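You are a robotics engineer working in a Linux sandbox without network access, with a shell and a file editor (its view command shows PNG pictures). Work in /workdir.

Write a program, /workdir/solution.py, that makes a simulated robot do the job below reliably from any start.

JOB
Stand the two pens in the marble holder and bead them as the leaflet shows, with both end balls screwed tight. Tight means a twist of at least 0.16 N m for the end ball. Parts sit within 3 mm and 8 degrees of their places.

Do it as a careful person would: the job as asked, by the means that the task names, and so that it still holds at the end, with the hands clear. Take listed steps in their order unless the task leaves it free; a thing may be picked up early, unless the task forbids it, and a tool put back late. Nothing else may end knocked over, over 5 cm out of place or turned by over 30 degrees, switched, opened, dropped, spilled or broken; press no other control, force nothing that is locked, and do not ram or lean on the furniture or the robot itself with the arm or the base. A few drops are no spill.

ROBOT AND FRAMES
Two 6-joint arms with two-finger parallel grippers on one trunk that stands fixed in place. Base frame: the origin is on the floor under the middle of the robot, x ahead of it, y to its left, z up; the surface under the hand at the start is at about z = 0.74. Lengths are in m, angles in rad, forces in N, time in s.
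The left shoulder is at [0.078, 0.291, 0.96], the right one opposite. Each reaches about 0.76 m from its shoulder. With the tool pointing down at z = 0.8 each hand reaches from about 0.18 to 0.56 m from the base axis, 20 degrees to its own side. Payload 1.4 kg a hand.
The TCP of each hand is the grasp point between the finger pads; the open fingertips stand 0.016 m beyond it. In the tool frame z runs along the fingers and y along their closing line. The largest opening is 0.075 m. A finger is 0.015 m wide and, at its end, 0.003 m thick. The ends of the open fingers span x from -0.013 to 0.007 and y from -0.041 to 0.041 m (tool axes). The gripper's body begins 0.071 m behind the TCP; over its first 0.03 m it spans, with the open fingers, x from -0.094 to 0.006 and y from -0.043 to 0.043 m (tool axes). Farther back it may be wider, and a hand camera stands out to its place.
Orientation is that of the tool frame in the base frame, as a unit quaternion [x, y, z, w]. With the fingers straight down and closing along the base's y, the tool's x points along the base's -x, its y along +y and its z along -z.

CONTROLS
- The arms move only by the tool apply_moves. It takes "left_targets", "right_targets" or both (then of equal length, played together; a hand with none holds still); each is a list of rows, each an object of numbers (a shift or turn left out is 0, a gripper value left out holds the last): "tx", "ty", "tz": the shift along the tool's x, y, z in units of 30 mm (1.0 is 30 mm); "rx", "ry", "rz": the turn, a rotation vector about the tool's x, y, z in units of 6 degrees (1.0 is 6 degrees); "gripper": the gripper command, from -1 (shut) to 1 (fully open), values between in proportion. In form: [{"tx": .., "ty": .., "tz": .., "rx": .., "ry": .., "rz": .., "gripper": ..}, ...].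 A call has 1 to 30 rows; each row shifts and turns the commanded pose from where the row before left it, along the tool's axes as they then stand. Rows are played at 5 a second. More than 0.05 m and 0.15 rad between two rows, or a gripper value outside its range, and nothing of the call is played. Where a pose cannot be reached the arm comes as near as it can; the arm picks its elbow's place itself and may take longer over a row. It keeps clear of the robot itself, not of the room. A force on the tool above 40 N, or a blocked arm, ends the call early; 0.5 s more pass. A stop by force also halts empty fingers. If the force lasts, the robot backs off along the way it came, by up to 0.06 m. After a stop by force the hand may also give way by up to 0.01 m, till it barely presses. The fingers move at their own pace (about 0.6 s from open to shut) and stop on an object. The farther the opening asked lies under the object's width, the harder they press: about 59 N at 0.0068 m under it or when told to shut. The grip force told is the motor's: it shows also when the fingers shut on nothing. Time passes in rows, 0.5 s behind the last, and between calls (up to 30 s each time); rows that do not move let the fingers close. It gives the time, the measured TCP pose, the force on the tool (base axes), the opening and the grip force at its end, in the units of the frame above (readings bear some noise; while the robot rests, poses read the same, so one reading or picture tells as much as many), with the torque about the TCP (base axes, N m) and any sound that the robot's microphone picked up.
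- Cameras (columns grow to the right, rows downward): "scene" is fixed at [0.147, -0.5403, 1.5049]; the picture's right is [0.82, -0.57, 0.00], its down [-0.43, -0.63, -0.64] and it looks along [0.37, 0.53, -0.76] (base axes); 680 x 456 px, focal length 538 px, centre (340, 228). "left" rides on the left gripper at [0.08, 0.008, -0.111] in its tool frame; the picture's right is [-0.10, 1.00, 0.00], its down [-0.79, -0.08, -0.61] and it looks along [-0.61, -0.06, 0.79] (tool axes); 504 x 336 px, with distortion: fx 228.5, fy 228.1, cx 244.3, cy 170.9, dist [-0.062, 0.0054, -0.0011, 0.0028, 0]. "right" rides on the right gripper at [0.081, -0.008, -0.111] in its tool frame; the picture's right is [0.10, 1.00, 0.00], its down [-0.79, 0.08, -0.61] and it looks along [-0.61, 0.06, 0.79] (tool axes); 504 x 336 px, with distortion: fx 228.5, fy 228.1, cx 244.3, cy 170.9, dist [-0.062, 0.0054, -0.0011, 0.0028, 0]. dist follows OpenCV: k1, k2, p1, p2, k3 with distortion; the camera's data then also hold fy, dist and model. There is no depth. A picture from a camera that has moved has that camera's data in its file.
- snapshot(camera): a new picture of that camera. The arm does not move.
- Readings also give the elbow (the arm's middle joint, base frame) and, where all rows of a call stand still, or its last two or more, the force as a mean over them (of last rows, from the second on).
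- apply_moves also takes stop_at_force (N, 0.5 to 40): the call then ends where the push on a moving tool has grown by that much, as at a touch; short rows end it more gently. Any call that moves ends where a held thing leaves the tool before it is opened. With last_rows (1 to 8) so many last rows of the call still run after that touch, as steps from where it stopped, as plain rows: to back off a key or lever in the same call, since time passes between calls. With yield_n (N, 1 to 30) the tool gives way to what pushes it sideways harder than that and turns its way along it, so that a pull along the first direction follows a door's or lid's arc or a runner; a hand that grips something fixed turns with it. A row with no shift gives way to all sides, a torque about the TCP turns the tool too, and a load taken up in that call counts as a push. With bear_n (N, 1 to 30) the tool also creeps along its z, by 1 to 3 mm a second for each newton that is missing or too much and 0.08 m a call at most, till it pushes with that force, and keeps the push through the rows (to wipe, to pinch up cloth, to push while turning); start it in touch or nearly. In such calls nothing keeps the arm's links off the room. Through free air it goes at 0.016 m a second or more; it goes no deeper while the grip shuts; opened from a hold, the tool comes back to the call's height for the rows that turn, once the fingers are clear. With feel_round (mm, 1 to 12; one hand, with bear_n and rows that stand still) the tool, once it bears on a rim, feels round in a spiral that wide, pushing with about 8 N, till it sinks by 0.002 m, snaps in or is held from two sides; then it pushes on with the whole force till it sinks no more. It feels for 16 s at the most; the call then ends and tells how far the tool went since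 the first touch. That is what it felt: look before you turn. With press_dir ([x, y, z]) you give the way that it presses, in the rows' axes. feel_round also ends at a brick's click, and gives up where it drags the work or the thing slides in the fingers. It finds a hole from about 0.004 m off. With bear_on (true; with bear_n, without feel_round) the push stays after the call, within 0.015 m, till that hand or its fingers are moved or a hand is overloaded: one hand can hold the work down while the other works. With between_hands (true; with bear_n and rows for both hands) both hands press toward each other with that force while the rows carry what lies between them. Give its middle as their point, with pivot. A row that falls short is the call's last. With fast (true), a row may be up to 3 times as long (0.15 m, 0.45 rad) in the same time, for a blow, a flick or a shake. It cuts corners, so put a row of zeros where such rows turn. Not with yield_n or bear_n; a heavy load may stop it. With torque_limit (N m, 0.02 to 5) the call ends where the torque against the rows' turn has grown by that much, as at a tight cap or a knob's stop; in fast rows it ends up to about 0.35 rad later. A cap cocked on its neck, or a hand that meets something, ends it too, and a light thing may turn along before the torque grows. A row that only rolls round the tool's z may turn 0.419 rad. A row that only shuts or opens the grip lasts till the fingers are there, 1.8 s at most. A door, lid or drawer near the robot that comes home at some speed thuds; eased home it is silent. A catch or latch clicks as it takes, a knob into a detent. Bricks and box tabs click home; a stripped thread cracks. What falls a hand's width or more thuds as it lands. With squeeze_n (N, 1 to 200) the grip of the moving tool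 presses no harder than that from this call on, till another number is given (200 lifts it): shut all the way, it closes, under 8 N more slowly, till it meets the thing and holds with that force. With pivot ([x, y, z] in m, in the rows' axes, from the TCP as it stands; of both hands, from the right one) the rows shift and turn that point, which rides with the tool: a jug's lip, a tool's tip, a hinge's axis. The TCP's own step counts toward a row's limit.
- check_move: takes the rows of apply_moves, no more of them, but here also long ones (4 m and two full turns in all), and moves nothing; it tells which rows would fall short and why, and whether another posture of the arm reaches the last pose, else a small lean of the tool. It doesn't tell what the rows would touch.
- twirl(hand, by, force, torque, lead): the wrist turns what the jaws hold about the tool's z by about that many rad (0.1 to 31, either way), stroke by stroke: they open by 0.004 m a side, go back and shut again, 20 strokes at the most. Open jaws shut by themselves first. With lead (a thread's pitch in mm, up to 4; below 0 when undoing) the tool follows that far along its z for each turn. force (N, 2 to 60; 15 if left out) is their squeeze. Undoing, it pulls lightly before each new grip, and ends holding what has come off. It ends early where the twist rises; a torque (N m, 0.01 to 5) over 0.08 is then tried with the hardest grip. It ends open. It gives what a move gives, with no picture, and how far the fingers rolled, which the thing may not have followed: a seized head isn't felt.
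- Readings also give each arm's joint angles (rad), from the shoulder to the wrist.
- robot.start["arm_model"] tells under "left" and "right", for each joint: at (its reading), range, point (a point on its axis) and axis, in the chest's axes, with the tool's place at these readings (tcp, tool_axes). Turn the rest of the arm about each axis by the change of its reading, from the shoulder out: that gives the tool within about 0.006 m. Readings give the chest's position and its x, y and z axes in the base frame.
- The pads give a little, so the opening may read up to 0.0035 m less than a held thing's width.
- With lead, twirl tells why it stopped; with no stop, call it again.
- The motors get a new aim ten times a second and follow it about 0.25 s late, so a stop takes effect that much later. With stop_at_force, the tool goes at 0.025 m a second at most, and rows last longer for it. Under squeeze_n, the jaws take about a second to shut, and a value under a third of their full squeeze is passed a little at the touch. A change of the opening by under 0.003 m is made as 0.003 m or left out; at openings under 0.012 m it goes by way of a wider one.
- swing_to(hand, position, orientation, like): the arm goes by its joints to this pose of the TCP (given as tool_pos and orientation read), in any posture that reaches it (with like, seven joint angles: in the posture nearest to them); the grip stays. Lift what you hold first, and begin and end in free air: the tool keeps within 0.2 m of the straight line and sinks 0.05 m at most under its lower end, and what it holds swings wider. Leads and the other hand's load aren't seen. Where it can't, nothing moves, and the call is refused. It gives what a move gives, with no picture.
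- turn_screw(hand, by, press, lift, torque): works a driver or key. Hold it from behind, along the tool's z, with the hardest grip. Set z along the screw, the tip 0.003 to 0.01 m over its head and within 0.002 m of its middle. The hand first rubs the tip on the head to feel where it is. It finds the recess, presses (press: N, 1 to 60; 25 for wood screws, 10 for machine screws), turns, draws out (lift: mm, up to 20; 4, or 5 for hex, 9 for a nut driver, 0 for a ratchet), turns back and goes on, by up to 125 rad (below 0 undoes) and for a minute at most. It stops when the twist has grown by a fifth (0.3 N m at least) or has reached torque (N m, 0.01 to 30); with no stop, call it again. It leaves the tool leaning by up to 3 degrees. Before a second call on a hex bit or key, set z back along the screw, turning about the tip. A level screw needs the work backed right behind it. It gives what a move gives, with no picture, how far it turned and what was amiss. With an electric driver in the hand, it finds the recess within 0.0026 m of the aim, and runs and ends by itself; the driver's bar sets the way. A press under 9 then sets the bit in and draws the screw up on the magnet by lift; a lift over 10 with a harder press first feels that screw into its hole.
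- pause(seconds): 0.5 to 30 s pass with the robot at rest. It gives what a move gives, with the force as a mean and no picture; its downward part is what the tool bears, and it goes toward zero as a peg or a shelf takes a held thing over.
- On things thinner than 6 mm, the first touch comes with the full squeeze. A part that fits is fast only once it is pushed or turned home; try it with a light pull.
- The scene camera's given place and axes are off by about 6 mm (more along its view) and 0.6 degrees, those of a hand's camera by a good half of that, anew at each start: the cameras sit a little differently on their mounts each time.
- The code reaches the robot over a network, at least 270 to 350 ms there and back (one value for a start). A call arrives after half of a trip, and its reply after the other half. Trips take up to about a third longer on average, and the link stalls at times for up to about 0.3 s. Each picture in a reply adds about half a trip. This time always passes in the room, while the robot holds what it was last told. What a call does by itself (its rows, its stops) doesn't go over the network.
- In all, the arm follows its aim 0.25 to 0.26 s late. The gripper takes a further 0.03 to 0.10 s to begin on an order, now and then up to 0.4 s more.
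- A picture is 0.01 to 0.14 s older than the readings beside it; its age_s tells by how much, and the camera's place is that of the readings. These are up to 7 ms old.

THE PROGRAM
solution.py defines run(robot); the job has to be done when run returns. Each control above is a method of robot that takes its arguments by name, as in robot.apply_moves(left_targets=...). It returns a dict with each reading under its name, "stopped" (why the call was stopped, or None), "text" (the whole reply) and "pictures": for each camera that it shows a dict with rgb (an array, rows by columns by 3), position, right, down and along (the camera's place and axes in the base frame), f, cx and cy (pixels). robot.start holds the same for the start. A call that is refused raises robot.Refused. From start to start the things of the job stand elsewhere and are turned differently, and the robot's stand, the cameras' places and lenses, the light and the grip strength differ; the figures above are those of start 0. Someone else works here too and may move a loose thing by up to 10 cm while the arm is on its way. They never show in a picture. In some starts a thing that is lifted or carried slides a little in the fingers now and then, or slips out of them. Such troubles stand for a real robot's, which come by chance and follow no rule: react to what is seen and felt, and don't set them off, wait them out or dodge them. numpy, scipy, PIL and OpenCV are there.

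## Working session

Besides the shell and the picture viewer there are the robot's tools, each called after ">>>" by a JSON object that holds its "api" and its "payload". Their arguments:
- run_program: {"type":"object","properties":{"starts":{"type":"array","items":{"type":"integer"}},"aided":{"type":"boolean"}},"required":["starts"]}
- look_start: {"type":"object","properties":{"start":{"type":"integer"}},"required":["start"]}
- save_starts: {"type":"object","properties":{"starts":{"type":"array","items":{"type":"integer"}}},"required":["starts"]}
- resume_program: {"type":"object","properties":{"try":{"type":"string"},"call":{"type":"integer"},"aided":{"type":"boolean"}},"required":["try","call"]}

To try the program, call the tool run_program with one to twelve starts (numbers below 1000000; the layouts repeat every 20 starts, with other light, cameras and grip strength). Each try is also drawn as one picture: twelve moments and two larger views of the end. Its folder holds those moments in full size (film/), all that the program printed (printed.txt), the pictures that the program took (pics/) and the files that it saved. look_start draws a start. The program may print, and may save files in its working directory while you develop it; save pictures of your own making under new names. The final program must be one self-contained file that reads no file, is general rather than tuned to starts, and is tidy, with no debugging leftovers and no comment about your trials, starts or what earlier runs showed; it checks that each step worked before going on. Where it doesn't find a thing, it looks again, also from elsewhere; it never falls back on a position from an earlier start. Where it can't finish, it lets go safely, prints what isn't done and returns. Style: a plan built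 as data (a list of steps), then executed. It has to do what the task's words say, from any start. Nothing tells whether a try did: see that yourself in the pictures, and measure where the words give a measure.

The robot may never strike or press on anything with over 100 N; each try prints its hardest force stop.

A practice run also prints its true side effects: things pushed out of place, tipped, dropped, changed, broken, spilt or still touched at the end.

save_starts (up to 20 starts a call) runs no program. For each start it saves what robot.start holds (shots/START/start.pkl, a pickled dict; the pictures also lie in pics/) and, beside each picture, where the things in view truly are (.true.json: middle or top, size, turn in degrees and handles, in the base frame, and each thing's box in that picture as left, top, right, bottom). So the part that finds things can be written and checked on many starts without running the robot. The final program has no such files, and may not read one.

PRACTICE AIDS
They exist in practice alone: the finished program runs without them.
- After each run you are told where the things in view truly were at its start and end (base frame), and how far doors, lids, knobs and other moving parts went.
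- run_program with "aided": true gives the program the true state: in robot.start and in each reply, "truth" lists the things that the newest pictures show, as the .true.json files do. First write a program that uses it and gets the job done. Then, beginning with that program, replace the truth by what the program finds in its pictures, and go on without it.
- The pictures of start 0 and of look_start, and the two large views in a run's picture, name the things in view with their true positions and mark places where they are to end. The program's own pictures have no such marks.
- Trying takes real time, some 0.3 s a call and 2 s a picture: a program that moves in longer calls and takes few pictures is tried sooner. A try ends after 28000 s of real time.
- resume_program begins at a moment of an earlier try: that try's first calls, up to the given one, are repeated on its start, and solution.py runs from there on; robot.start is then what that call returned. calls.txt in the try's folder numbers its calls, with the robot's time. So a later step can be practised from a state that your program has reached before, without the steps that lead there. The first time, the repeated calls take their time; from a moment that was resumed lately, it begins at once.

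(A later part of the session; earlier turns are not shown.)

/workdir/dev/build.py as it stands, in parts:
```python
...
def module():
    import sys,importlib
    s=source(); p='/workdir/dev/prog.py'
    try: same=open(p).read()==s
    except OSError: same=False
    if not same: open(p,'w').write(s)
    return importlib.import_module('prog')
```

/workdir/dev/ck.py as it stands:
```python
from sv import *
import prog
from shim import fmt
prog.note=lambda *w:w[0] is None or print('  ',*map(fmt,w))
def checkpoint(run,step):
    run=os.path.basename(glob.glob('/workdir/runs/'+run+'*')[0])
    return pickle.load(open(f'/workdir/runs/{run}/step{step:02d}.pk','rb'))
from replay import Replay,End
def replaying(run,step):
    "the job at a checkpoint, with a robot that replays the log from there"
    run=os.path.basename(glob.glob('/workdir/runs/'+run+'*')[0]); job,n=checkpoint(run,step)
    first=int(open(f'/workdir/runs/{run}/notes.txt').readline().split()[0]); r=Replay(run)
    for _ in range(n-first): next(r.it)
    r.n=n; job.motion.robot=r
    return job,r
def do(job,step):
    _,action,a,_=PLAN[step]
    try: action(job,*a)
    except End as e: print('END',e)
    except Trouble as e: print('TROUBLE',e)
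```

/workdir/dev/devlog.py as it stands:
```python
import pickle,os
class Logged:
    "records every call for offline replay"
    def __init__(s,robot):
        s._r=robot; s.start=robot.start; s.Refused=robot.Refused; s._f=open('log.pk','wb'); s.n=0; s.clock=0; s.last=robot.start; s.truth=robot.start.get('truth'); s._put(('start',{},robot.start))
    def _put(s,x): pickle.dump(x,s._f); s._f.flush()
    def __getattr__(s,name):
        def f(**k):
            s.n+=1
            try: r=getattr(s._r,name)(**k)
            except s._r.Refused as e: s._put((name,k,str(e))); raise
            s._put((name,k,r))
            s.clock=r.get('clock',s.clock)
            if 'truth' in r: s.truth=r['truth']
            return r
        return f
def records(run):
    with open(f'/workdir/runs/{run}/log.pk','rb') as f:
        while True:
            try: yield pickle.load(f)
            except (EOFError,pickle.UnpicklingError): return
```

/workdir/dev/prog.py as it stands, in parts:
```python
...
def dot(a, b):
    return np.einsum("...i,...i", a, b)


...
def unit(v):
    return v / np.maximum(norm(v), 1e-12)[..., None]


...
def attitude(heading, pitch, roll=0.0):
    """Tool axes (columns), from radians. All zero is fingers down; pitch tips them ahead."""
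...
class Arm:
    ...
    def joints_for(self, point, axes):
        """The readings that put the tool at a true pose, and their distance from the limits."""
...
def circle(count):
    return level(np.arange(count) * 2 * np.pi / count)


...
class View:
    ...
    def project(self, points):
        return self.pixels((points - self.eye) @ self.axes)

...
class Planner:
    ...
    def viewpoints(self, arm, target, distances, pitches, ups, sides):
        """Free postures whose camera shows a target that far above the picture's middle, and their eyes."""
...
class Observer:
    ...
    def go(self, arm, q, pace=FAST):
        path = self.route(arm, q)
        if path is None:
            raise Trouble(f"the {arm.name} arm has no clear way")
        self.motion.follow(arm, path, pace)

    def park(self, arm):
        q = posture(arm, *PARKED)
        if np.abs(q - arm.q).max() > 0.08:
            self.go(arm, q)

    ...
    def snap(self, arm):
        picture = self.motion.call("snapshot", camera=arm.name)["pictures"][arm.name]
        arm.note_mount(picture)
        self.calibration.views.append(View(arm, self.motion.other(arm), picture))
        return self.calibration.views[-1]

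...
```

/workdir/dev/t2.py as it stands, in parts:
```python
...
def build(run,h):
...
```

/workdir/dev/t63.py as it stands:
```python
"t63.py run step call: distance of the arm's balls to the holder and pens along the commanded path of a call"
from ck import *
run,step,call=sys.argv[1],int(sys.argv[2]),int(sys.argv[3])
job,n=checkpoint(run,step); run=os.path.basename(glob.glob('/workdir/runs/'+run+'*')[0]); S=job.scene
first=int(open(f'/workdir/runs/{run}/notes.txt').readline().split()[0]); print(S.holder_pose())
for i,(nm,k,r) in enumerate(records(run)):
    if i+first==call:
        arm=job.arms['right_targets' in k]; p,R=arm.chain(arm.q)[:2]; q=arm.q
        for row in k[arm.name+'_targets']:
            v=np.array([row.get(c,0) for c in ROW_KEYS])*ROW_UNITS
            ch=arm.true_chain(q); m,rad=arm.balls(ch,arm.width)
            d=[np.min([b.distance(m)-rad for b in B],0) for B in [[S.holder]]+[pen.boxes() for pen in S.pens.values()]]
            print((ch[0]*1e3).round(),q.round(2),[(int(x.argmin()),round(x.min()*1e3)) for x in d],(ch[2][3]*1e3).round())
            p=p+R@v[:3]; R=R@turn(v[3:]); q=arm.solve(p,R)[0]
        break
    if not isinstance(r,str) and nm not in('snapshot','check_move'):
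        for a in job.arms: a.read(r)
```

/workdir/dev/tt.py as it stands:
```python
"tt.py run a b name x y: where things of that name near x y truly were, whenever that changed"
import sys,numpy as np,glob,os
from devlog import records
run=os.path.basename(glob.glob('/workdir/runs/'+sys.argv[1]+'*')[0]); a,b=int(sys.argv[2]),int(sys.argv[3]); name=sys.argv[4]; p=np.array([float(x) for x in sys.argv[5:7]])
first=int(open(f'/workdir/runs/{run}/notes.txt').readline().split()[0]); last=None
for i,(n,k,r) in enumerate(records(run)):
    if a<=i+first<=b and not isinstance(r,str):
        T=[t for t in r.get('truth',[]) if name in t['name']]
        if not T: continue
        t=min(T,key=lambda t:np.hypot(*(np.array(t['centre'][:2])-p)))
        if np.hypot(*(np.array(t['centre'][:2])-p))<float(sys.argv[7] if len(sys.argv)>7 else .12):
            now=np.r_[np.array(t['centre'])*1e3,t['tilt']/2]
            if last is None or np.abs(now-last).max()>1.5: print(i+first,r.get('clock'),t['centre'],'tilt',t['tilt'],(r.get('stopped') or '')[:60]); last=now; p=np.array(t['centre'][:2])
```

```bash
cd /workdir/dev; python3 t63.py 047_start142 15 484; python3 t63.py 047_start142 15 487; python3 tt.py 047_start142 470 495 marble 0.45 0 0.1; grep "other arm" ../runs/046_start128/notes.txt | cut -c1-140
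```

```text
[ 0.44 -0.02 -0.99]
[449. -48. 945.] [0.59 0.63 1.12 1.   1.68 0.4 ] [(0, 133), (18, 53), (0, 22)] [ 412.  -64. 1186.]
[428. -54. 928.] [0.6  0.64 1.16 1.05 1.64 0.39] [(18, 116), (18, 43), (19, 20)] [ 414.  -62. 1173.]
[406. -61. 914.] [0.6  0.65 1.2  1.1  1.6  0.38] [(18, 103), (22, 43), (25, 31)] [ 415.  -60. 1159.]
[384. -68. 903.] [0.6  0.66 1.24 1.15 1.57 0.37] [(19, 95), (28, 47), (31, 39)] [ 416.  -58. 1145.]
[361. -76. 893.] [0.6  0.67 1.28 1.2  1.53 0.36] [(19, 97), (34, 44), (35, 29)] [ 416.  -57. 1131.]
[338. -83. 887.] [0.61 0.67 1.32 1.25 1.49 0.35] [(22, 107), (35, 39), (35, 27)] [ 415.  -56. 1117.]
[316. -91. 883.] [0.61 0.68 1.36 1.3  1.46 0.34] [(35, 109), (35, 39), (43, 39)] [ 414.  -56. 1103.]
[294. -98. 881.] [0.61 0.69 1.4  1.35 1.42 0.33] [(35, 101), (44, 45), (43, 48)] [ 413.  -56. 1089.]
[ 283. -101.  867.] [0.61 0.72 1.44 1.34 1.4  0.32] [(35, 86), (44, 43), (43, 52)] [ 413.  -55. 1067.]
[ 284. -101.  834.] [0.61 0.78 1.48 1.24 1.4  0.32] [(35, 56), (44, 39), (43, 43)] [ 414.  -54. 1034.]
[ 282. -102.  800.] [0.61 0.84 1.53 1.14 1.4  0.32] [(35, 36), (44, 41), (46, 29)] [ 413.  -55. 1000.]
[ 0.44 -0.02 -0.99]
[284. -97. 792.] [0.62 0.85 1.53 1.1  1.4  0.33] [(35, 23), (44, 37), (46, 27)] [410. -52. 995.]
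[ 289. -111.  801.] [0.58 0.74 1.64 1.01 1.39 0.24] [(35, 39), (35, 49), (46, 44)] [ 403.  -77. 1014.]
[ 293. -126.  810.] [0.55 0.63 1.75 0.93 1.39 0.15] [(35, 59), (35, 59), (44, 53)] [ 392. -102. 1031.]
[ 295. -141.  817.] [0.51 0.53 1.87 0.84 1.39 0.06] [(35, 80), (35, 73), (44, 65)] [ 378. -126. 1046.]
[ 296. -157.  823.] [ 0.47  0.42  1.98  0.76  1.38 -0.03] [(35, 100), (35, 90), (44, 83)] [ 361. -150. 1057.]
[ 296. -172.  827.] [ 0.43  0.32  2.09  0.67  1.38 -0.13] [(17, 118), (35, 107), (35, 99)] [ 342. -173. 1066.]
[ 295. -187.  830.] [ 0.39  0.21  2.2   0.59  1.37 -0.22] [(17, 136), (35, 127), (35, 117)] [ 322. -195. 1072.]
[ 293. -202.  832.] [ 0.35  0.11  2.31  0.5   1.37 -0.31] [(17, 153), (35, 147), (35, 136)] [ 299. -215. 1076.]
[ 290. -216.  832.] [ 0.31  0.01  2.42  0.42  1.37 -0.4 ] [(17, 170), (35, 166), (35, 156)] [ 275. -233. 1076.]
[ 288. -227.  826.] [ 0.28 -0.06  2.52  0.32  1.37 -0.47] [(17, 179), (35, 181), (35, 170)] [ 257. -245. 1068.]
[ 289. -226.  799.] [ 0.28  0.03  2.57  0.17  1.37 -0.46] [(17, 164), (35, 180), (35, 167)] [ 257. -245. 1041.]
470 None [0.446, -0.009, 0.768] tilt 0 
487 919.0 [0.465, -0.01, 0.768] tilt 0 
1201 2184 stopped stopped in row 4 (left hand): the force on the tool changed by as much as was asked (hand on the other arm); the commanded
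```

```bash
cd /workdir/dev; cat > probe3.py <<'E'
"poses the right hand before the left camera"
import numpy as np,cv2,prog
from prog import *
def hook(job,step):
    L,R=job.arms; job.park(L); job.park(R); k=0
    for h,p in((0,0),(0,60),(-50,-15),(50,20),(90,10)):
        axes=attitude(np.radians(h),np.radians(p)); point=np.array([0.36,-0.17,0.96])
        q,s=R.joints_for(point,axes)
        if s<0.02: print('no',h,p); continue
        job.go(R,q); target=point+axes@[-0.06,0,-0.11]
        qs,eyes=job.planner.viewpoints(L,target,[0.36,0.42],range(30,101,10),[12,20],[0]); w=unit(eyes-target)
        i=np.argmax(w[:,1]-np.abs(w[:,2])); job.go(L,qs[i]); v=job.snap(L)
        im=cv2.resize(v.rgb[...,::-1],None,fx=2,fy=2,interpolation=cv2.INTER_CUBIC); im=(255*(im/255.)**0.55).astype(np.uint8); raw=im.copy()
        for m,r in zip(*v.other_arm):
            c=v.project(m); cv2.circle(im,tuple((c*2).astype(int).tolist()),int(2*228*r/dot(m-v.eye,v.axes[:,2])),(0,255,0),1)
        cv2.imwrite('hand%d.png'%k,np.hstack([raw[::-1,::-1],im[::-1,::-1]])); k+=1
    raise SystemExit
E
python3 -c "import build; build.module()"; cat > ../solution.py <<'E'
import sys; sys.path[:0]=['/workdir/dev']
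import shim,probe3
def run(robot):
    try: shim.run(robot,resume=('047_start154',1),hook=probe3.hook,cases=False)
    except SystemExit: pass
E
grep "CHECKPOINT 1 " ../runs/047_start154/notes.txt
```

```text
44 79 CHECKPOINT 1 cpu 25
```

```bash
cd /workdir; ls; cat solution.py | head -80; wc -l src/*.py
```

```text
dev
pics
runs
shots
solution.py
src
start0
tmp
import sys; sys.path[:0]=['/workdir/dev']
import shim,probe3
def run(robot):
    try: shim.run(robot,resume=('047_start154',1),hook=probe3.hook,cases=False)
    except SystemExit: pass
   491 src/p1_core.py
   183 src/p2a_view.py
   128 src/p2b_maps.py
    97 src/p3_calib.py
   589 src/p4_scene.py
   390 src/p5_plan.py
   223 src/p6_look.py
   440 src/p7_hands.py
   208 src/p8_job.py
  2749 total
```

>>> {"api": "resume_program", "payload": {"try": "047_start154", "call": 44, "aided": true}}

```text
start 154: the program ran to its end; ended at 120 s after 18 calls; force stops 0; side effects: none; picture: runs/048_start154/film.png
truly, at the start (base frame, m): marble pen holder middle [0.491, 0.083, 0.768], turned -46.0 degrees; beadable pen middle [0.301, 0.065, 0.758], turned 179.0 degrees; round bead middle [0.251, -0.097, 0.748], turned -168.0 degrees; disc bead middle [0.389, 0.257, 0.759], turned -86.0 degrees; melon bead middle [0.554, -0.039, 0.748], turned 171.0 degrees; disc bead middle [0.315, -0.092, 0.759], turned -90.0 degrees; round bead middle [0.383, 0.338, 0.748], turned -129.0 degrees; beadable pen middle [0.355, 0.063, 0.758], turned -1.0 degrees; round bead middle [0.268, 0.221, 0.748], turned 48.0 degrees; hexagon bead middle [0.27, -0.218, 0.748], turned 27.0 degrees; barrel bead middle [0.25, 0.081, 0.748], turned 9.0 degrees; hexagon bead middle [0.494, -0.047, 0.748],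 turned 161.0 degrees; end ball middle [0.256, 0.292, 0.749], turned -40.0 degrees; end ball middle [0.426, -0.192, 0.749], turned 27.0 degrees; spare bead middle [0.334, 0.197, 0.763], turned -86.0 degrees; pen rest middle [0.329, 0.093, 0.747], turned -92.0 degrees
truly, at the end (base frame, m): marble pen holder middle [0.491, 0.083, 0.768], turned -46.0 degrees; beadable pen middle [0.301, 0.065, 0.758], turned 179.0 degrees; round bead middle [0.251, -0.097, 0.748], turned -168.0 degrees; disc bead middle [0.389, 0.257, 0.759], turned -86.0 degrees; melon bead middle [0.554, -0.039, 0.748], turned 171.0 degrees; disc bead middle [0.315, -0.092, 0.759], turned -90.0 degrees; round bead middle [0.383, 0.338, 0.748], turned -129.0 degrees; beadable pen middle [0.355, 0.063, 0.758], turned -1.0 degrees; round bead middle [0.268, 0.221, 0.748], turned 48.0 degrees; hexagon bead middle [0.27, -0.218, 0.748], turned 27.0 degrees; barrel bead middle [0.25, 0.081, 0.748], turned 9.0 degrees; hexagon bead middle [0.494, -0.047, 0.748], turned 161.0 degrees; end ball middle [0.256, 0.292, 0.749], turned -40.0 degrees; end ball middle [0.426, -0.192, 0.749], turned 27.0 degrees; letter tile middle [0.328, -0.44, 0.769], turned -90.0 degrees; letter tile middle [0.374, -0.44, 0.769], turned -90.0 degrees
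Not done: find the holder; find the parts that lie hidden; have the holder within reach; m
```

```bash
cd /workdir; ls runs/048_start154 runs/048_start154/pics | head -60; cat runs/048_start154/printed.txt | tail -30; cat dev/probe3.py
```

```text
runs/048_start154:
calls.txt
film
film.png
hand0.png
hand1.png
hand2.png
hand3.png
hand4.png
log.pk
notes.txt
pics
printed.txt
solution.py
step01.pk

runs/048_start154/pics:
061_left.json
061_left.png
065_left.json
065_left.png
069_left.json
069_left.png
073_left.json
073_left.png
076_left.json
076_left.png
Not done: find the holder; find the parts that lie hidden; have the holder within reach; m
"poses the right hand before the left camera"
import numpy as np,cv2,prog
from prog import *
def hook(job,step):
    L,R=job.arms; job.park(L); job.park(R); k=0
    for h,p in((0,0),(0,60),(-50,-15),(50,20),(90,10)):
        axes=attitude(np.radians(h),np.radians(p)); point=np.array([0.36,-0.17,0.96])
        q,s=R.joints_for(point,axes)
        if s<0.02: print('no',h,p); continue
        job.go(R,q); target=point+axes@[-0.06,0,-0.11]
        qs,eyes=job.planner.viewpoints(L,target,[0.36,0.42],range(30,101,10),[12,20],[0]); w=unit(eyes-target)
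        i=np.argmax(w[:,1]-np.abs(w[:,2])); job.go(L,qs[i]); v=job.snap(L)
        im=cv2.resize(v.rgb[...,::-1],None,fx=2,fy=2,interpolation=cv2.INTER_CUBIC); im=(255*(im/255.)**0.55).astype(np.uint8); raw=im.copy()
        for m,r in zip(*v.other_arm):
            c=v.project(m); cv2.circle(im,tuple((c*2).astype(int).tolist()),int(2*228*r/dot(m-v.eye,v.axes[:,2])),(0,255,0),1)
        cv2.imwrite('hand%d.png'%k,np.hstack([raw[::-1,::-1],im[::-1,::-1]])); k+=1
    raise SystemExit
```

```bash
cd /workdir; cat src/p1_core.py
```

```text
"""Stand two pens in the marble holder, bead them as the leaflet shows and screw on the end balls.

The arms' readings are several degrees off, so the program first surveys the table with both hand
cameras and fits the arms' errors and the places of the parts to those pictures. It then works
through PLAN. Every step looks again before it acts, checks its result and is repeated if need be.
"""
from contextlib import contextmanager, suppress
from dataclasses import dataclass, field, replace
from functools import cached_property
from typing import Callable, NamedTuple

import cv2
import numpy as np
from scipy.optimize import linear_sum_assignment
from scipy.spatial.transform import Rotation

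cv2.setNumThreads(1)


class Trouble(Exception):
    """A step could not be done, or did not have the effect that it should have."""


class FallsShort(Trouble):
    """An arm did not get to a pose."""


class NoRoom(Trouble):
    """No pose was found in which a hand can do something."""


# ----------------------------------------------------------------------------------------------
# Geometry
# ----------------------------------------------------------------------------------------------

TABLE = 0.74
UP = np.array([0.0, 0.0, 1.0])


def dot(a, b):
    return np.einsum("...i,...i", a, b)


def norm(v):
    return np.sqrt(dot(v, v))


def unit(v):
    return v / np.maximum(norm(v), 1e-12)[..., None]


def largest(v):
    return np.maximum(np.maximum(v[..., 0], v[..., 1]), v[..., 2])


def level(angle):
    """The horizontal unit vector with this heading."""
    return np.stack([np.cos(angle), np.sin(angle), np.zeros_like(angle)], -1)


def heading_of(v):
    return np.arctan2(v[..., 1], v[..., 0])


def turn(vector):
    """Rotation matrices from rotation vectors."""
    vector = np.asarray(vector, float)
    return Rotation.from_rotvec(vector.reshape(-1, 3)).as_matrix().reshape(vector.shape + (3,))


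def turn_vector(matrix):
    return Rotation.from_matrix(matrix).as_rotvec()


def attitude(heading, pitch, roll=0.0):
    """Tool axes (columns), from radians. All zero is fingers down; pitch tips them ahead."""
    heading, pitch, roll = (np.asarray(a, float)[..., None]
                            for a in np.broadcast_arrays(heading, pitch, roll))
    ahead = level(heading[..., 0])
    left = np.cross(UP, ahead)
    side = np.cos(roll) * left + np.sin(roll) * UP
    down = np.sin(roll) * left - np.cos(roll) * UP
    z = np.cos(pitch) * down + np.sin(pitch) * ahead
    return np.stack([np.cross(side, z), side, z], -1)


def frame_along(z):
    """Some axes (columns) whose third one is z."""
    x = unit(np.cross(z, [1.0, 0.0, 0.0] if abs(z[2]) > 0.7 else UP))
    return np.stack([x, np.cross(z, x), z], -1)


def grid(*values):
    """All combinations of the given values, as one flat array for each argument."""
    return [a.ravel() for a in np.meshgrid(*values, indexing="ij")]


def degrees_from(first, last, step):
    return np.radians(np.arange(first, last + 1e-6, step))


@dataclass(eq=False)
class Box:
    """An obstacle: a box with rounded edges, which makes it a ball or a rod if it is thin."""
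    middle: np.ndarray
    half: tuple
    axes: np.ndarray = field(default_factory=lambda: np.eye(3))
    radius: float = 0.0

    def distance(self, points):
        beyond = np.abs((points - self.middle) @ self.axes) - self.half
        return norm(np.maximum(beyond, 0)) + np.minimum(largest(beyond), 0) - self.radius

    def corners(self):
        return self.middle + (np.stack(grid(*[[-1, 1]] * 3), -1) * self.half) @ self.axes.T

    def hides(self, eye, points):
        """Whether the box lies between the eye and the points."""
        start, way = (eye - self.middle) @ self.axes, (points - eye) @ self.axes + 1e-9
        half = np.copysign(np.add(self.half, self.radius), way)
        enter, leave = largest((-half - start) / way), -largest((start - half) / way)
        return (enter < leave) & (enter < 1) & (leave > 0)


# ----------------------------------------------------------------------------------------------
# Arms
# ----------------------------------------------------------------------------------------------

SHOULDER_OUT, UPPER_ARM, FOREARM, FOREARM_BEND, WRIST = 0.02, 0.26407, 0.25226, 0.24004, 0.074
TCP_FROM_WRIST = np.array([0.04403, 0.0, 0.16636])
JOINTS = [0, 1, 3, 4, 5, 6]
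MID_POSTURE = np.array([0.5, 0.2, 1.8, 0.9, 1.57, 0.0])
FULLY_OPEN = 0.075
ROBOT_STAND = Box(np.array([-0.1, 0.0, 0.81]), (0.258, 0.6, 0.048))

# The hand as balls in the tool frame: x, z and radius for a finger; x, y, z and radius for the rest.
FINGER_BALLS = np.array([
    [0.003, 0.014, 0.002], [-0.005, 0.014, 0.002],
    [0.002, 0.005, 0.003], [-0.005, 0.005, 0.003], [-0.012, 0.005, 0.003],
    [0.001, -0.006, 0.004], [-0.010, -0.006, 0.004], [-0.020, -0.006, 0.004],
    [0.000, -0.018, 0.005], [-0.015, -0.018, 0.005], [-0.029, -0.018, 0.005],
    [-0.003, -0.034, 0.009], [-0.022, -0.034, 0.008], [-0.042, -0.036, 0.007],
    [-0.008, -0.056, 0.014], [-0.035, -0.056, 0.013], [-0.060, -0.052, 0.011],
    [-0.084, -0.056, 0.010]])
PALM_BALLS = np.array(
    [[x, y, -0.086, 0.019] for x in (-0.011, -0.044, -0.077) for y in (-0.026, 0.0, 0.026)]
    + [[-0.044, 0, -0.125, 0.036], [-0.044, 0, -0.166, 0.042],
       [0.022, 0, -0.112, 0.010], [0.052, 0, -0.116, 0.012], [0.083, 0, -0.122, 0.017]])
LINK_RADIUS = 0.047

# What the readings leave out, as slices of an arm's error vector, and how large each part may be.
# The joints' errors are their six offsets, then their sags under load, then their gains.
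JOINT_ERRORS = slice(0, 18)
BASE_TURN, BASE_SHIFT, LENS_TURN, LENS_SHIFT = (slice(i, i + 3) for i in (18, 21, 24, 27))
ERROR_SPREAD = np.r_[[0.02] * 3, [0.05] * 3, [0.003] * 3, [0.015] * 3, [0.012] * 6,
                     [0.015] * 3, [0.008] * 3, [0.005] * 3, [0.0005] * 3]


class Arm:
    """One arm: its kinematics, the errors of its readings and its present state.

    Joint vectors are always as read. Poses are true ones unless their name says 'read'.
    """

    def __init__(self, name, start):
        self.name = name
        self.side = 1 if name == "right" else -1
        self.base = np.array([0.06, -0.3 * self.side, 0.96])
        self.low, self.high = np.array(start["arm_model"][name]["range"])[JOINTS].T
        self.error = np.zeros(len(ERROR_SPREAD))
        self.expected_error = np.zeros(len(ERROR_SPREAD))
        self.table_tone = np.zeros(3, np.float32)
        self.load = np.zeros((0, 4))
        self.mounts = []
        self.read(start)
        self.aim = self.q.copy()
        self.note_mount(start["pictures"][name])

    def read(self, reply):
        """Take over the readings of a reply."""
        axes = self.chain(np.array(reply[f"{self.name}_joint angles"])[JOINTS])[1]
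        self.q = self.solve(np.array(reply[f"{self.name}_tool_pos"]), axes)[0]
        self.width = reply[f"{self.name}_gripper_width"]
        self.squeeze = reply[f"{self.name}_grasp_force"]
        note(setattr(self, "force", np.array(reply[f"{self.name}_wrist_force"])), setattr(self, "torque", np.array(reply[f"{self.name}_wrist_torque"])))

    def note_mount(self, picture):
        """Average where the pictures' data put the camera in the tool frame."""
        point, axes = self.chain(self.q)[:2]
        lens = np.stack([picture[key] for key in ("right", "down", "along")], -1)
        self.mounts.append(np.r_[axes.T @ (picture["position"] - point), turn_vector(axes.T @ lens)])
        mean = np.mean(self.mounts, 0)
        self.mount_read = mean[:3], turn(mean[3:])

    def chain(self, q):
        """Forward kinematics: the TCP, the tool's axes, and each joint's point and axis."""
        q = np.asarray(q, float)
        out = level(self.side * q[..., 0])
        across = np.cross(UP, out)

        def link(angle):
            return np.sin(angle)[..., None] * out + np.cos(angle)[..., None] * UP

        tilt = q[..., 1:4].sum(-1)
        shoulder = self.base + SHOULDER_OUT * out
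        elbow = shoulder + UPPER_ARM * link(q[..., 1])
        knuckle = elbow + FOREARM * link(q[..., 1] + q[..., 2] - FOREARM_BEND)
        wrist = knuckle + WRIST * link(tilt)
        swing, spin = self.side * (np.pi / 2 - q[..., 4:5]), self.side * q[..., 5:6]
        hinge = link(tilt + np.pi / 2)
        z = np.cos(swing) * link(tilt) + np.sin(swing) * across
        x = np.cos(spin) * hinge + np.sin(spin) * np.cross(z, hinge)
        axes = np.stack([x, np.cross(z, x), z], -1)
        points = np.stack([self.base + 0 * out, shoulder, elbow, knuckle, wrist, wrist], -2)
        pivots = np.stack([self.side * UP + 0 * out, across, across, across,
                           self.side * hinge, self.side * z], -2)
        return wrist + axes @ TCP_FROM_WRIST, axes, points, pivots

    def solve(self, point, axes):
        """Inverse kinematics: the joints, and how far (rad) they stay from their limits."""
        wrist = point - axes @ TCP_FROM_WRIST - self.base
        bearing = heading_of(wrist)
        out = level(bearing)
        x, y, z = np.moveaxis(np.broadcast_to(axes, wrist.shape + (3,)), -1, 0)
        tilt = np.arctan2(dot(z, out), z[..., 2]) % (2 * np.pi)
        far = norm(wrist[..., :2]) - SHOULDER_OUT - WRIST * np.sin(tilt)
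        high = wrist[..., 2] - WRIST * np.cos(tilt)
        cosine = (far**2 + high**2 - UPPER_ARM**2 - FOREARM**2) / (2 * UPPER_ARM * FOREARM)
        bend = np.arccos(np.clip(cosine, -1, 1))
        lift = np.arctan2(far, high) - np.arctan2(FOREARM * np.sin(bend),
                                                  UPPER_ARM + FOREARM * np.cos(bend))
        hinge = np.cos(tilt)[..., None] * out - np.sin(tilt)[..., None] * UP
        swing = np.arcsin(np.clip(dot(z, np.cross(UP, out)), -1, 1))
        q = np.stack([self.side * bearing, lift, bend + FOREARM_BEND,
                      tilt - lift - bend - FOREARM_BEND, np.pi / 2 - self.side * swing,
                      self.side * np.arctan2(-dot(y, hinge), dot(x, hinge))], -1)
        slack = np.minimum(np.minimum(q - self.low, self.high - q).min(-1), bend - 0.25)
        return q, np.minimum(slack, 1.3 - np.abs(swing))

    def error_terms(self, q):
        """What the offset, the sag and the gain of each joint are multiplied by."""
        tcp, _, points, pivots = self.chain(q)
        shoulder, elbow, knuckle, wrist = (points[..., i, :] for i in (1, 2, 3, 4))
        masses = [((shoulder + elbow) / 2, 1.4, 2), ((elbow + knuckle) / 2, 1.0, 3),
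                  ((knuckle + wrist) / 2, 0.45, 4), (wrist, 0.4, 5), (0.6 * wrist + 0.4 * tcp, 0.7, 6)]
        weight = sum(-9.81 * mass * (np.arange(6) < carried_by)
                     * np.cross(pivots, middle[..., None, :] - points)[..., 2]
                     for middle, mass, carried_by in masses)
        return np.stack([np.ones_like(weight), weight, q - MID_POSTURE], -2)

    def joint_error(self, q):
        return (self.error_terms(q) * self.error[JOINT_ERRORS].reshape(3, 6)).sum(-2)

    def true_chain(self, q):
        """Like chain, but where the arm truly is at these readings."""
        tcp, axes, points, pivots = self.chain(q + self.joint_error(q))
        skew, base = turn(self.error[BASE_TURN]), self.base + self.error[BASE_SHIFT]
        return ((tcp - self.base) @ skew.T + base, skew @ axes,
                (points - self.base) @ skew.T + base, pivots @ skew.T)

    def pose(self, q=None):
        return self.true_chain(self.q if q is None else q)[:2]

    def joints_for(self, point, axes):
        """The readings that put the tool at a true pose, and their distance from the limits."""
        skew = turn(self.error[BASE_TURN])
        true, slack = self.solve((point - self.base - self.error[BASE_SHIFT]) @ skew + self.base,
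                                 skew.T @ axes)
        q = true - self.joint_error(true - self.joint_error(true))
        room = np.minimum(np.minimum(q - self.low, self.high - q).min(-1),
                          q[..., 2] - FOREARM_BEND - 0.25)
        return q, np.minimum(room, slack + 0.1)

    def mount(self):
        """The camera's true place and axes in the tool frame."""
        point, axes = self.mount_read
        skew = turn(self.error[LENS_TURN])
        return skew @ point + self.error[LENS_SHIFT], skew @ axes

    def camera(self, q):
        tcp, axes = self.pose(q)
        point, lens = self.mount()
        return tcp + axes @ point, axes @ lens

    def sight(self, q, rays, points):
        """By how much (rad) the rays of pictures taken at q miss these points, and how that
        changes with the points and with the arm's errors."""
        tcp, axes, joints, pivots = self.true_chain(q)
        shift, lens = self.mount()
        reach = points - tcp - axes @ shift
        first = unit(np.cross(rays, [0.0, 1.0, 0.0]))
        across = np.stack([first, np.cross(rays, first)], -2) @ np.swapaxes(axes @ lens, -1, -2)
        by_point = across / norm(reach)[:, None, None]
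        by_joint = np.cross(pivots, points[:, None] - joints)[:, None] * self.error_terms(q)[..., None]
        fixed, tool = np.broadcast_to(np.eye(3), axes.shape), np.swapaxes(axes, -1, -2)
        moves = np.concatenate([by_joint.reshape(len(points), -1, 3),
                                np.cross(fixed, (points - self.base)[:, None]), fixed,
                                np.cross(tool, (points - tcp)[:, None]), tool], 1)
        return dot(by_point, reach[:, None]), by_point, -by_point @ np.swapaxes(moves, -1, -2)

    def hand_balls(self, width):
        """The hand and its load as rows of x, y, z (tool frame) and radius."""
        x, z, radius = FINGER_BALLS.T
        fingers = [np.stack([x, sign * (width / 2 + radius), z, radius], -1) for sign in (-1, 1)]
        return np.vstack(fingers + [PALM_BALLS, self.load])

    def balls(self, chain, width):
        """Middles and radii of balls that fill the hand and the forearm, hand first."""
        tcp, axes, points, _ = chain
        hand = self.hand_balls(width)
        share = np.linspace(0, 1, 5)[:, None]
        forearm = points[..., 3:4, :] * (1 - share) + points[..., 2:3, :] * share
        middles = tcp[..., None, :] + hand[:, :3] @ np.swapaxes(axes, -1, -2)
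        return np.concatenate([middles, forearm], -2), np.r_[hand[:, 3], [LINK_RADIUS] * 5]

    def self_clearance(self, q, width, other, other_q=None, other_width=None):
        """Room (m) to the stand, the arms' bases, the own upper arm and the other arm.

        The robot itself goes by the readings, so the hands' bodies also keep apart as read.
        """
        chain = self.chain(q)
        middles, radii = self.balls(chain, width)
        room = (ROBOT_STAND.distance(middles) - radii).min(-1) - 0.007
        hand, shoulder = middles[..., :-5, :], chain[2][..., 1:2, :]
        for start, way, radius in ((shoulder, chain[2][..., 2:3, :] - shoulder, 0.065),
                                   (self.base, -0.1 * UP, 0.065), (other.base, -0.1 * UP, 0.08)):
            share = np.clip(dot(hand - start, way) / dot(way, way), 0, 1)[..., None]
            room = np.minimum(room, (norm(hand - start - share * way) - radii[:-5]).min(-1) - radius)
        other_q = other.q if other_q is None else other_q
        for ours, chain, first in ((middles, other.chain(other_q), 2 * len(FINGER_BALLS)),
                                   (self.balls(self.true_chain(q), width)[0], other.true_chain(other_q), 0)):
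            theirs, their_radii = (part[first:] for part in other.balls(chain, other_width or other.width))
            ours = ours[..., first:, :]
            squares = dot(ours, ours)[..., None] + dot(theirs, theirs) - 2 * ours @ theirs.T
            gaps = np.sqrt(np.maximum(squares, 0)) - radii[first:, None] - their_radii
            margins = np.where(radii[first:, None] + their_radii > 0.025, 0.008, 0.002)
            room = np.minimum(room, (gaps - margins).min((-1, -2)))
        return room

    def clearance(self, q, width, obstacles):
        """Room (m) to the table and the obstacles, less a margin that grows away from the tips."""
        middles, radii = self.balls(self.true_chain(q), width)
        reach = norm(self.hand_balls(0)[:, :3] - [0, 0, 0.014])
        radii = radii + np.r_[np.minimum(0.04 * reach, 0.006), [0.01] * 5]
        room = (middles[..., 2] - TABLE - radii).min(-1)
        flat, size = middles.reshape(-1, 3), np.tile(radii, room.size)
        gaps = np.full(len(flat), np.inf)
        for box in obstacles:
            extent = np.abs(box.axes) @ box.half + box.radius + 0.03
            near = np.flatnonzero(flat[:, 2] - size < box.middle[2] + extent[2])
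            near = near[(np.abs(flat[near, :2] - box.middle[:2]) < extent[:2] + size[near, None]).all(-1)]
            gaps[near] = np.minimum(gaps[near], box.distance(flat[near]) - size[near])
        return np.minimum(np.minimum(room, 0.03), gaps.reshape(middles.shape[:-1]).min(-1))


# ----------------------------------------------------------------------------------------------
# Motion
# ----------------------------------------------------------------------------------------------

ROW_KEYS = ("tx", "ty", "tz", "rx", "ry", "rz")
ROW_UNITS = np.r_[[0.03] * 3, [np.radians(6)] * 3]
FAST, STEADY, SLOW, CREEP = 1.0, 0.6, 0.25, 0.05


def way_up(point):
    """The way up from a place, per unit of height. Beside the robot's stand it leans away from that."""
    return UP + [np.clip(10 * (0.21 - point[0]), 0, 0.4), 0, 0]


class Motion:
    """Drives the arms along paths that are given in joint readings."""

    def __init__(self, robot):
        self.robot = robot
        self.arms = [Arm(name, robot.start) for name in ("left", "right")]

    def other(self, arm):
        return self.arms[arm is self.arms[0]]

    def call(self, control, **arguments):
        try:
            reply = getattr(self.robot, control)(**arguments)
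        except self.robot.Refused as refusal:
            raise Trouble(f"the robot refused {control}: {refusal}") from None
        for arm in self.arms if control not in ("snapshot", "check_move") else ():
            arm.read(reply)
        return reply

    @staticmethod
    def rows(arm, path, pace):
        """Rows that shift the arm's aim as the path runs, easing out at its end, and the last aim."""
        fine = np.vstack([np.linspace(a, b, int(np.abs(b - a).max() / 0.02) + 2)[:-1]
                          for a, b in zip(path, path[1:])] + [path[-1]])
        tcp, axes = arm.chain(fine)[:2]
        swing = norm(turn_vector(np.swapaxes(axes[:-1], 1, 2) @ axes[1:]))
        cost = np.max([norm(np.diff(tcp, axis=0)) / 0.036, swing / 0.115,
                       np.abs(np.diff(fine, axis=0)).max(1) / 0.15], 0) / pace
        spent = np.r_[0, np.cumsum(cost + 1e-9)]
        brake = 0.25 * (spent[-1] > 1)
        marks = np.r_[np.linspace(0, spent[-1] - brake, int(spent[-1] - brake) + 2), [spent[-1]] * bool(brake)]
        aims = np.stack([np.interp(marks, spent, joint) for joint in fine.T], -1) + arm.aim - path[0]
        tcp, axes = arm.chain(aims)[:2]
        back = np.swapaxes(axes[:-1], 1, 2)
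        steps = np.c_[dot(back, np.diff(tcp, axis=0)[:, None]), turn_vector(back @ axes[1:])] / ROW_UNITS
        return [dict(zip(ROW_KEYS, step)) for step in steps.tolist()], aims[-1]

    def can_follow(self, arm, path):
        """Ask the robot if it can follow a short path of joints."""
        rows = self.rows(arm, np.vstack([arm.q, path]), FAST)[0]
        return "fall short" not in self.call("check_move", **{f"{arm.name}_targets": rows[:30]})["text"]

    def follow(self, arm, path, pace=STEADY, start=None, **limits):
        """Move along a path of joints. Stop at a limit of force or torque, and tell if it did."""
        rows, arm.aim = self.rows(arm, np.vstack([arm.q if start is None else start, path]), pace)
        limits = {name: value for name, value in limits.items() if value}
        for first in range(0, len(rows), 30):
            reply = self.call("apply_moves", **{f"{arm.name}_targets": rows[first:first + 30]}, **limits)
            short = "out of reach" in reply["text"]
            if reply["stopped"] or short:
                note("stopped", reply["stopped"])
                arm.aim = arm.q.copy()
                if short:
                    raise FallsShort(f"the {arm.name} arm falls short")
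                if not limits:
                    raise Trouble(f"the {arm.name} arm {reply['stopped']}")
                return True
        return False

    def slide(self, arm, point, axes=None, pace=SLOW, touch=None):
        """Move the tool along a straight line."""
        begin, old = arm.pose()
        swing = np.zeros(3) if axes is None else turn_vector(axes @ old.T)
        count = int(max(norm(point - begin) / 0.01, norm(swing) / 0.08)) + 1
        share = np.arange(1, count + 1)[:, None] / count
        path, slack = arm.joints_for(begin + share * (point - begin), turn(share * swing) @ old)
        if slack.min() < -0.05:
            raise FallsShort(f"the {arm.name} arm cannot reach along the line")
        return self.follow(arm, path, pace, stop_at_force=touch)

    def settle(self, arm, point, tolerance=0.0005):
        """Nudge the tool till the readings put it at a point. Its height matters less."""
        for _ in range(6):
            tcp = arm.pose()[0]
            if norm((point - tcp) * [1, 1, 0.5]) < tolerance:
                break
            self.slide(arm, tcp + (0.7 if norm(point - tcp) < 0.003 else 1) * (point - tcp))

    def grip(self, arm, width, squeeze=200):
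        row = {"gripper": 2 * width / FULLY_OPEN - 1}
        self.call("apply_moves", **{f"{arm.name}_targets": [row]}, squeeze_n=squeeze)

    def room(self, arm, q, zones):
        """The room that an arm has to the robot itself and to each of some lists of obstacles."""
        return np.array([arm.self_clearance(q, arm.width, self.other(arm))]
                        + [arm.clearance(q, arm.width, zone) for zone in zones if zone])

    @staticmethod
    def retreats(arm, q):
        """Postures above and behind the given one, drawn in or out if the arm needs it."""
        point, axes = arm.pose(q)
        ways = np.array([[0.04, 0], [0.09, 0], [0.15, 0], [0, 0.07], [0.08, 0.1]]) @ [way_up(point), -axes[:, 2]]
        inward = np.array([0, 0.03, -0.03, 0.06, 0.1])[:, None] * unit((arm.base - point) * [1, 1, 0])
        options, slack = arm.joints_for(point + ways[:, None] + inward, axes)
        return [row[np.argmax(able)] for row, able in zip(options, slack > 0.05) if able.any()] or [q]

    def route(self, arm, goal, *zones):
        """A path of joints to the goal that keeps well clear of everything, or the next best, or None.

        Where an end of the path lies close to a zone or within it, the room has to grow from there.
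        """
        begin, end = self.room(arm, np.array([arm.q, goal]), zones).T[..., None]
        chance, tight = np.random.default_rng(0), []
        first, last = self.retreats(arm, arm.q), self.retreats(arm, goal)
        vias = [[]] + [[q] for q in first + last] + [[a, b] for a in first for b in last]
        vias.sort(key=lambda via: norm(np.diff([arm.q] + via + [goal], axis=0)).sum())
        vias += [[chance.choice(first), np.clip((arm.q + goal) / 2 + chance.normal([0, -0.3, 0, 0, 0, 0], 0.3),
                                                arm.low + 0.3, arm.high - 0.3), chance.choice(last)]
                 for _ in range(40)]
        for via in vias:
            stops = [arm.q] + via + [goal]
            path = np.vstack([np.linspace(a, b, int(np.abs(b - a).max() / 0.025) + 2)[1:]
                              for a, b in zip(stops, stops[1:])])
            gone = np.cumsum(norm(np.diff(arm.chain(np.vstack([arm.q, path]))[0], axis=0)))
            wanted = np.minimum(begin + 0.15 * gone, end + 0.15 * (gone[-1] - gone)) - 0.002
            room = self.room(arm, path, zones)
            lack = (np.minimum(wanted, 0.013) - room).max()
            if lack <= 0:
                return path
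            if (room > np.minimum(wanted - 0.002, 0.004)).all():
                tight.append((lack + 0.01 * gone[-1], path))
        return min(tight, key=lambda option: option[0], default=(0, None))[1]
```

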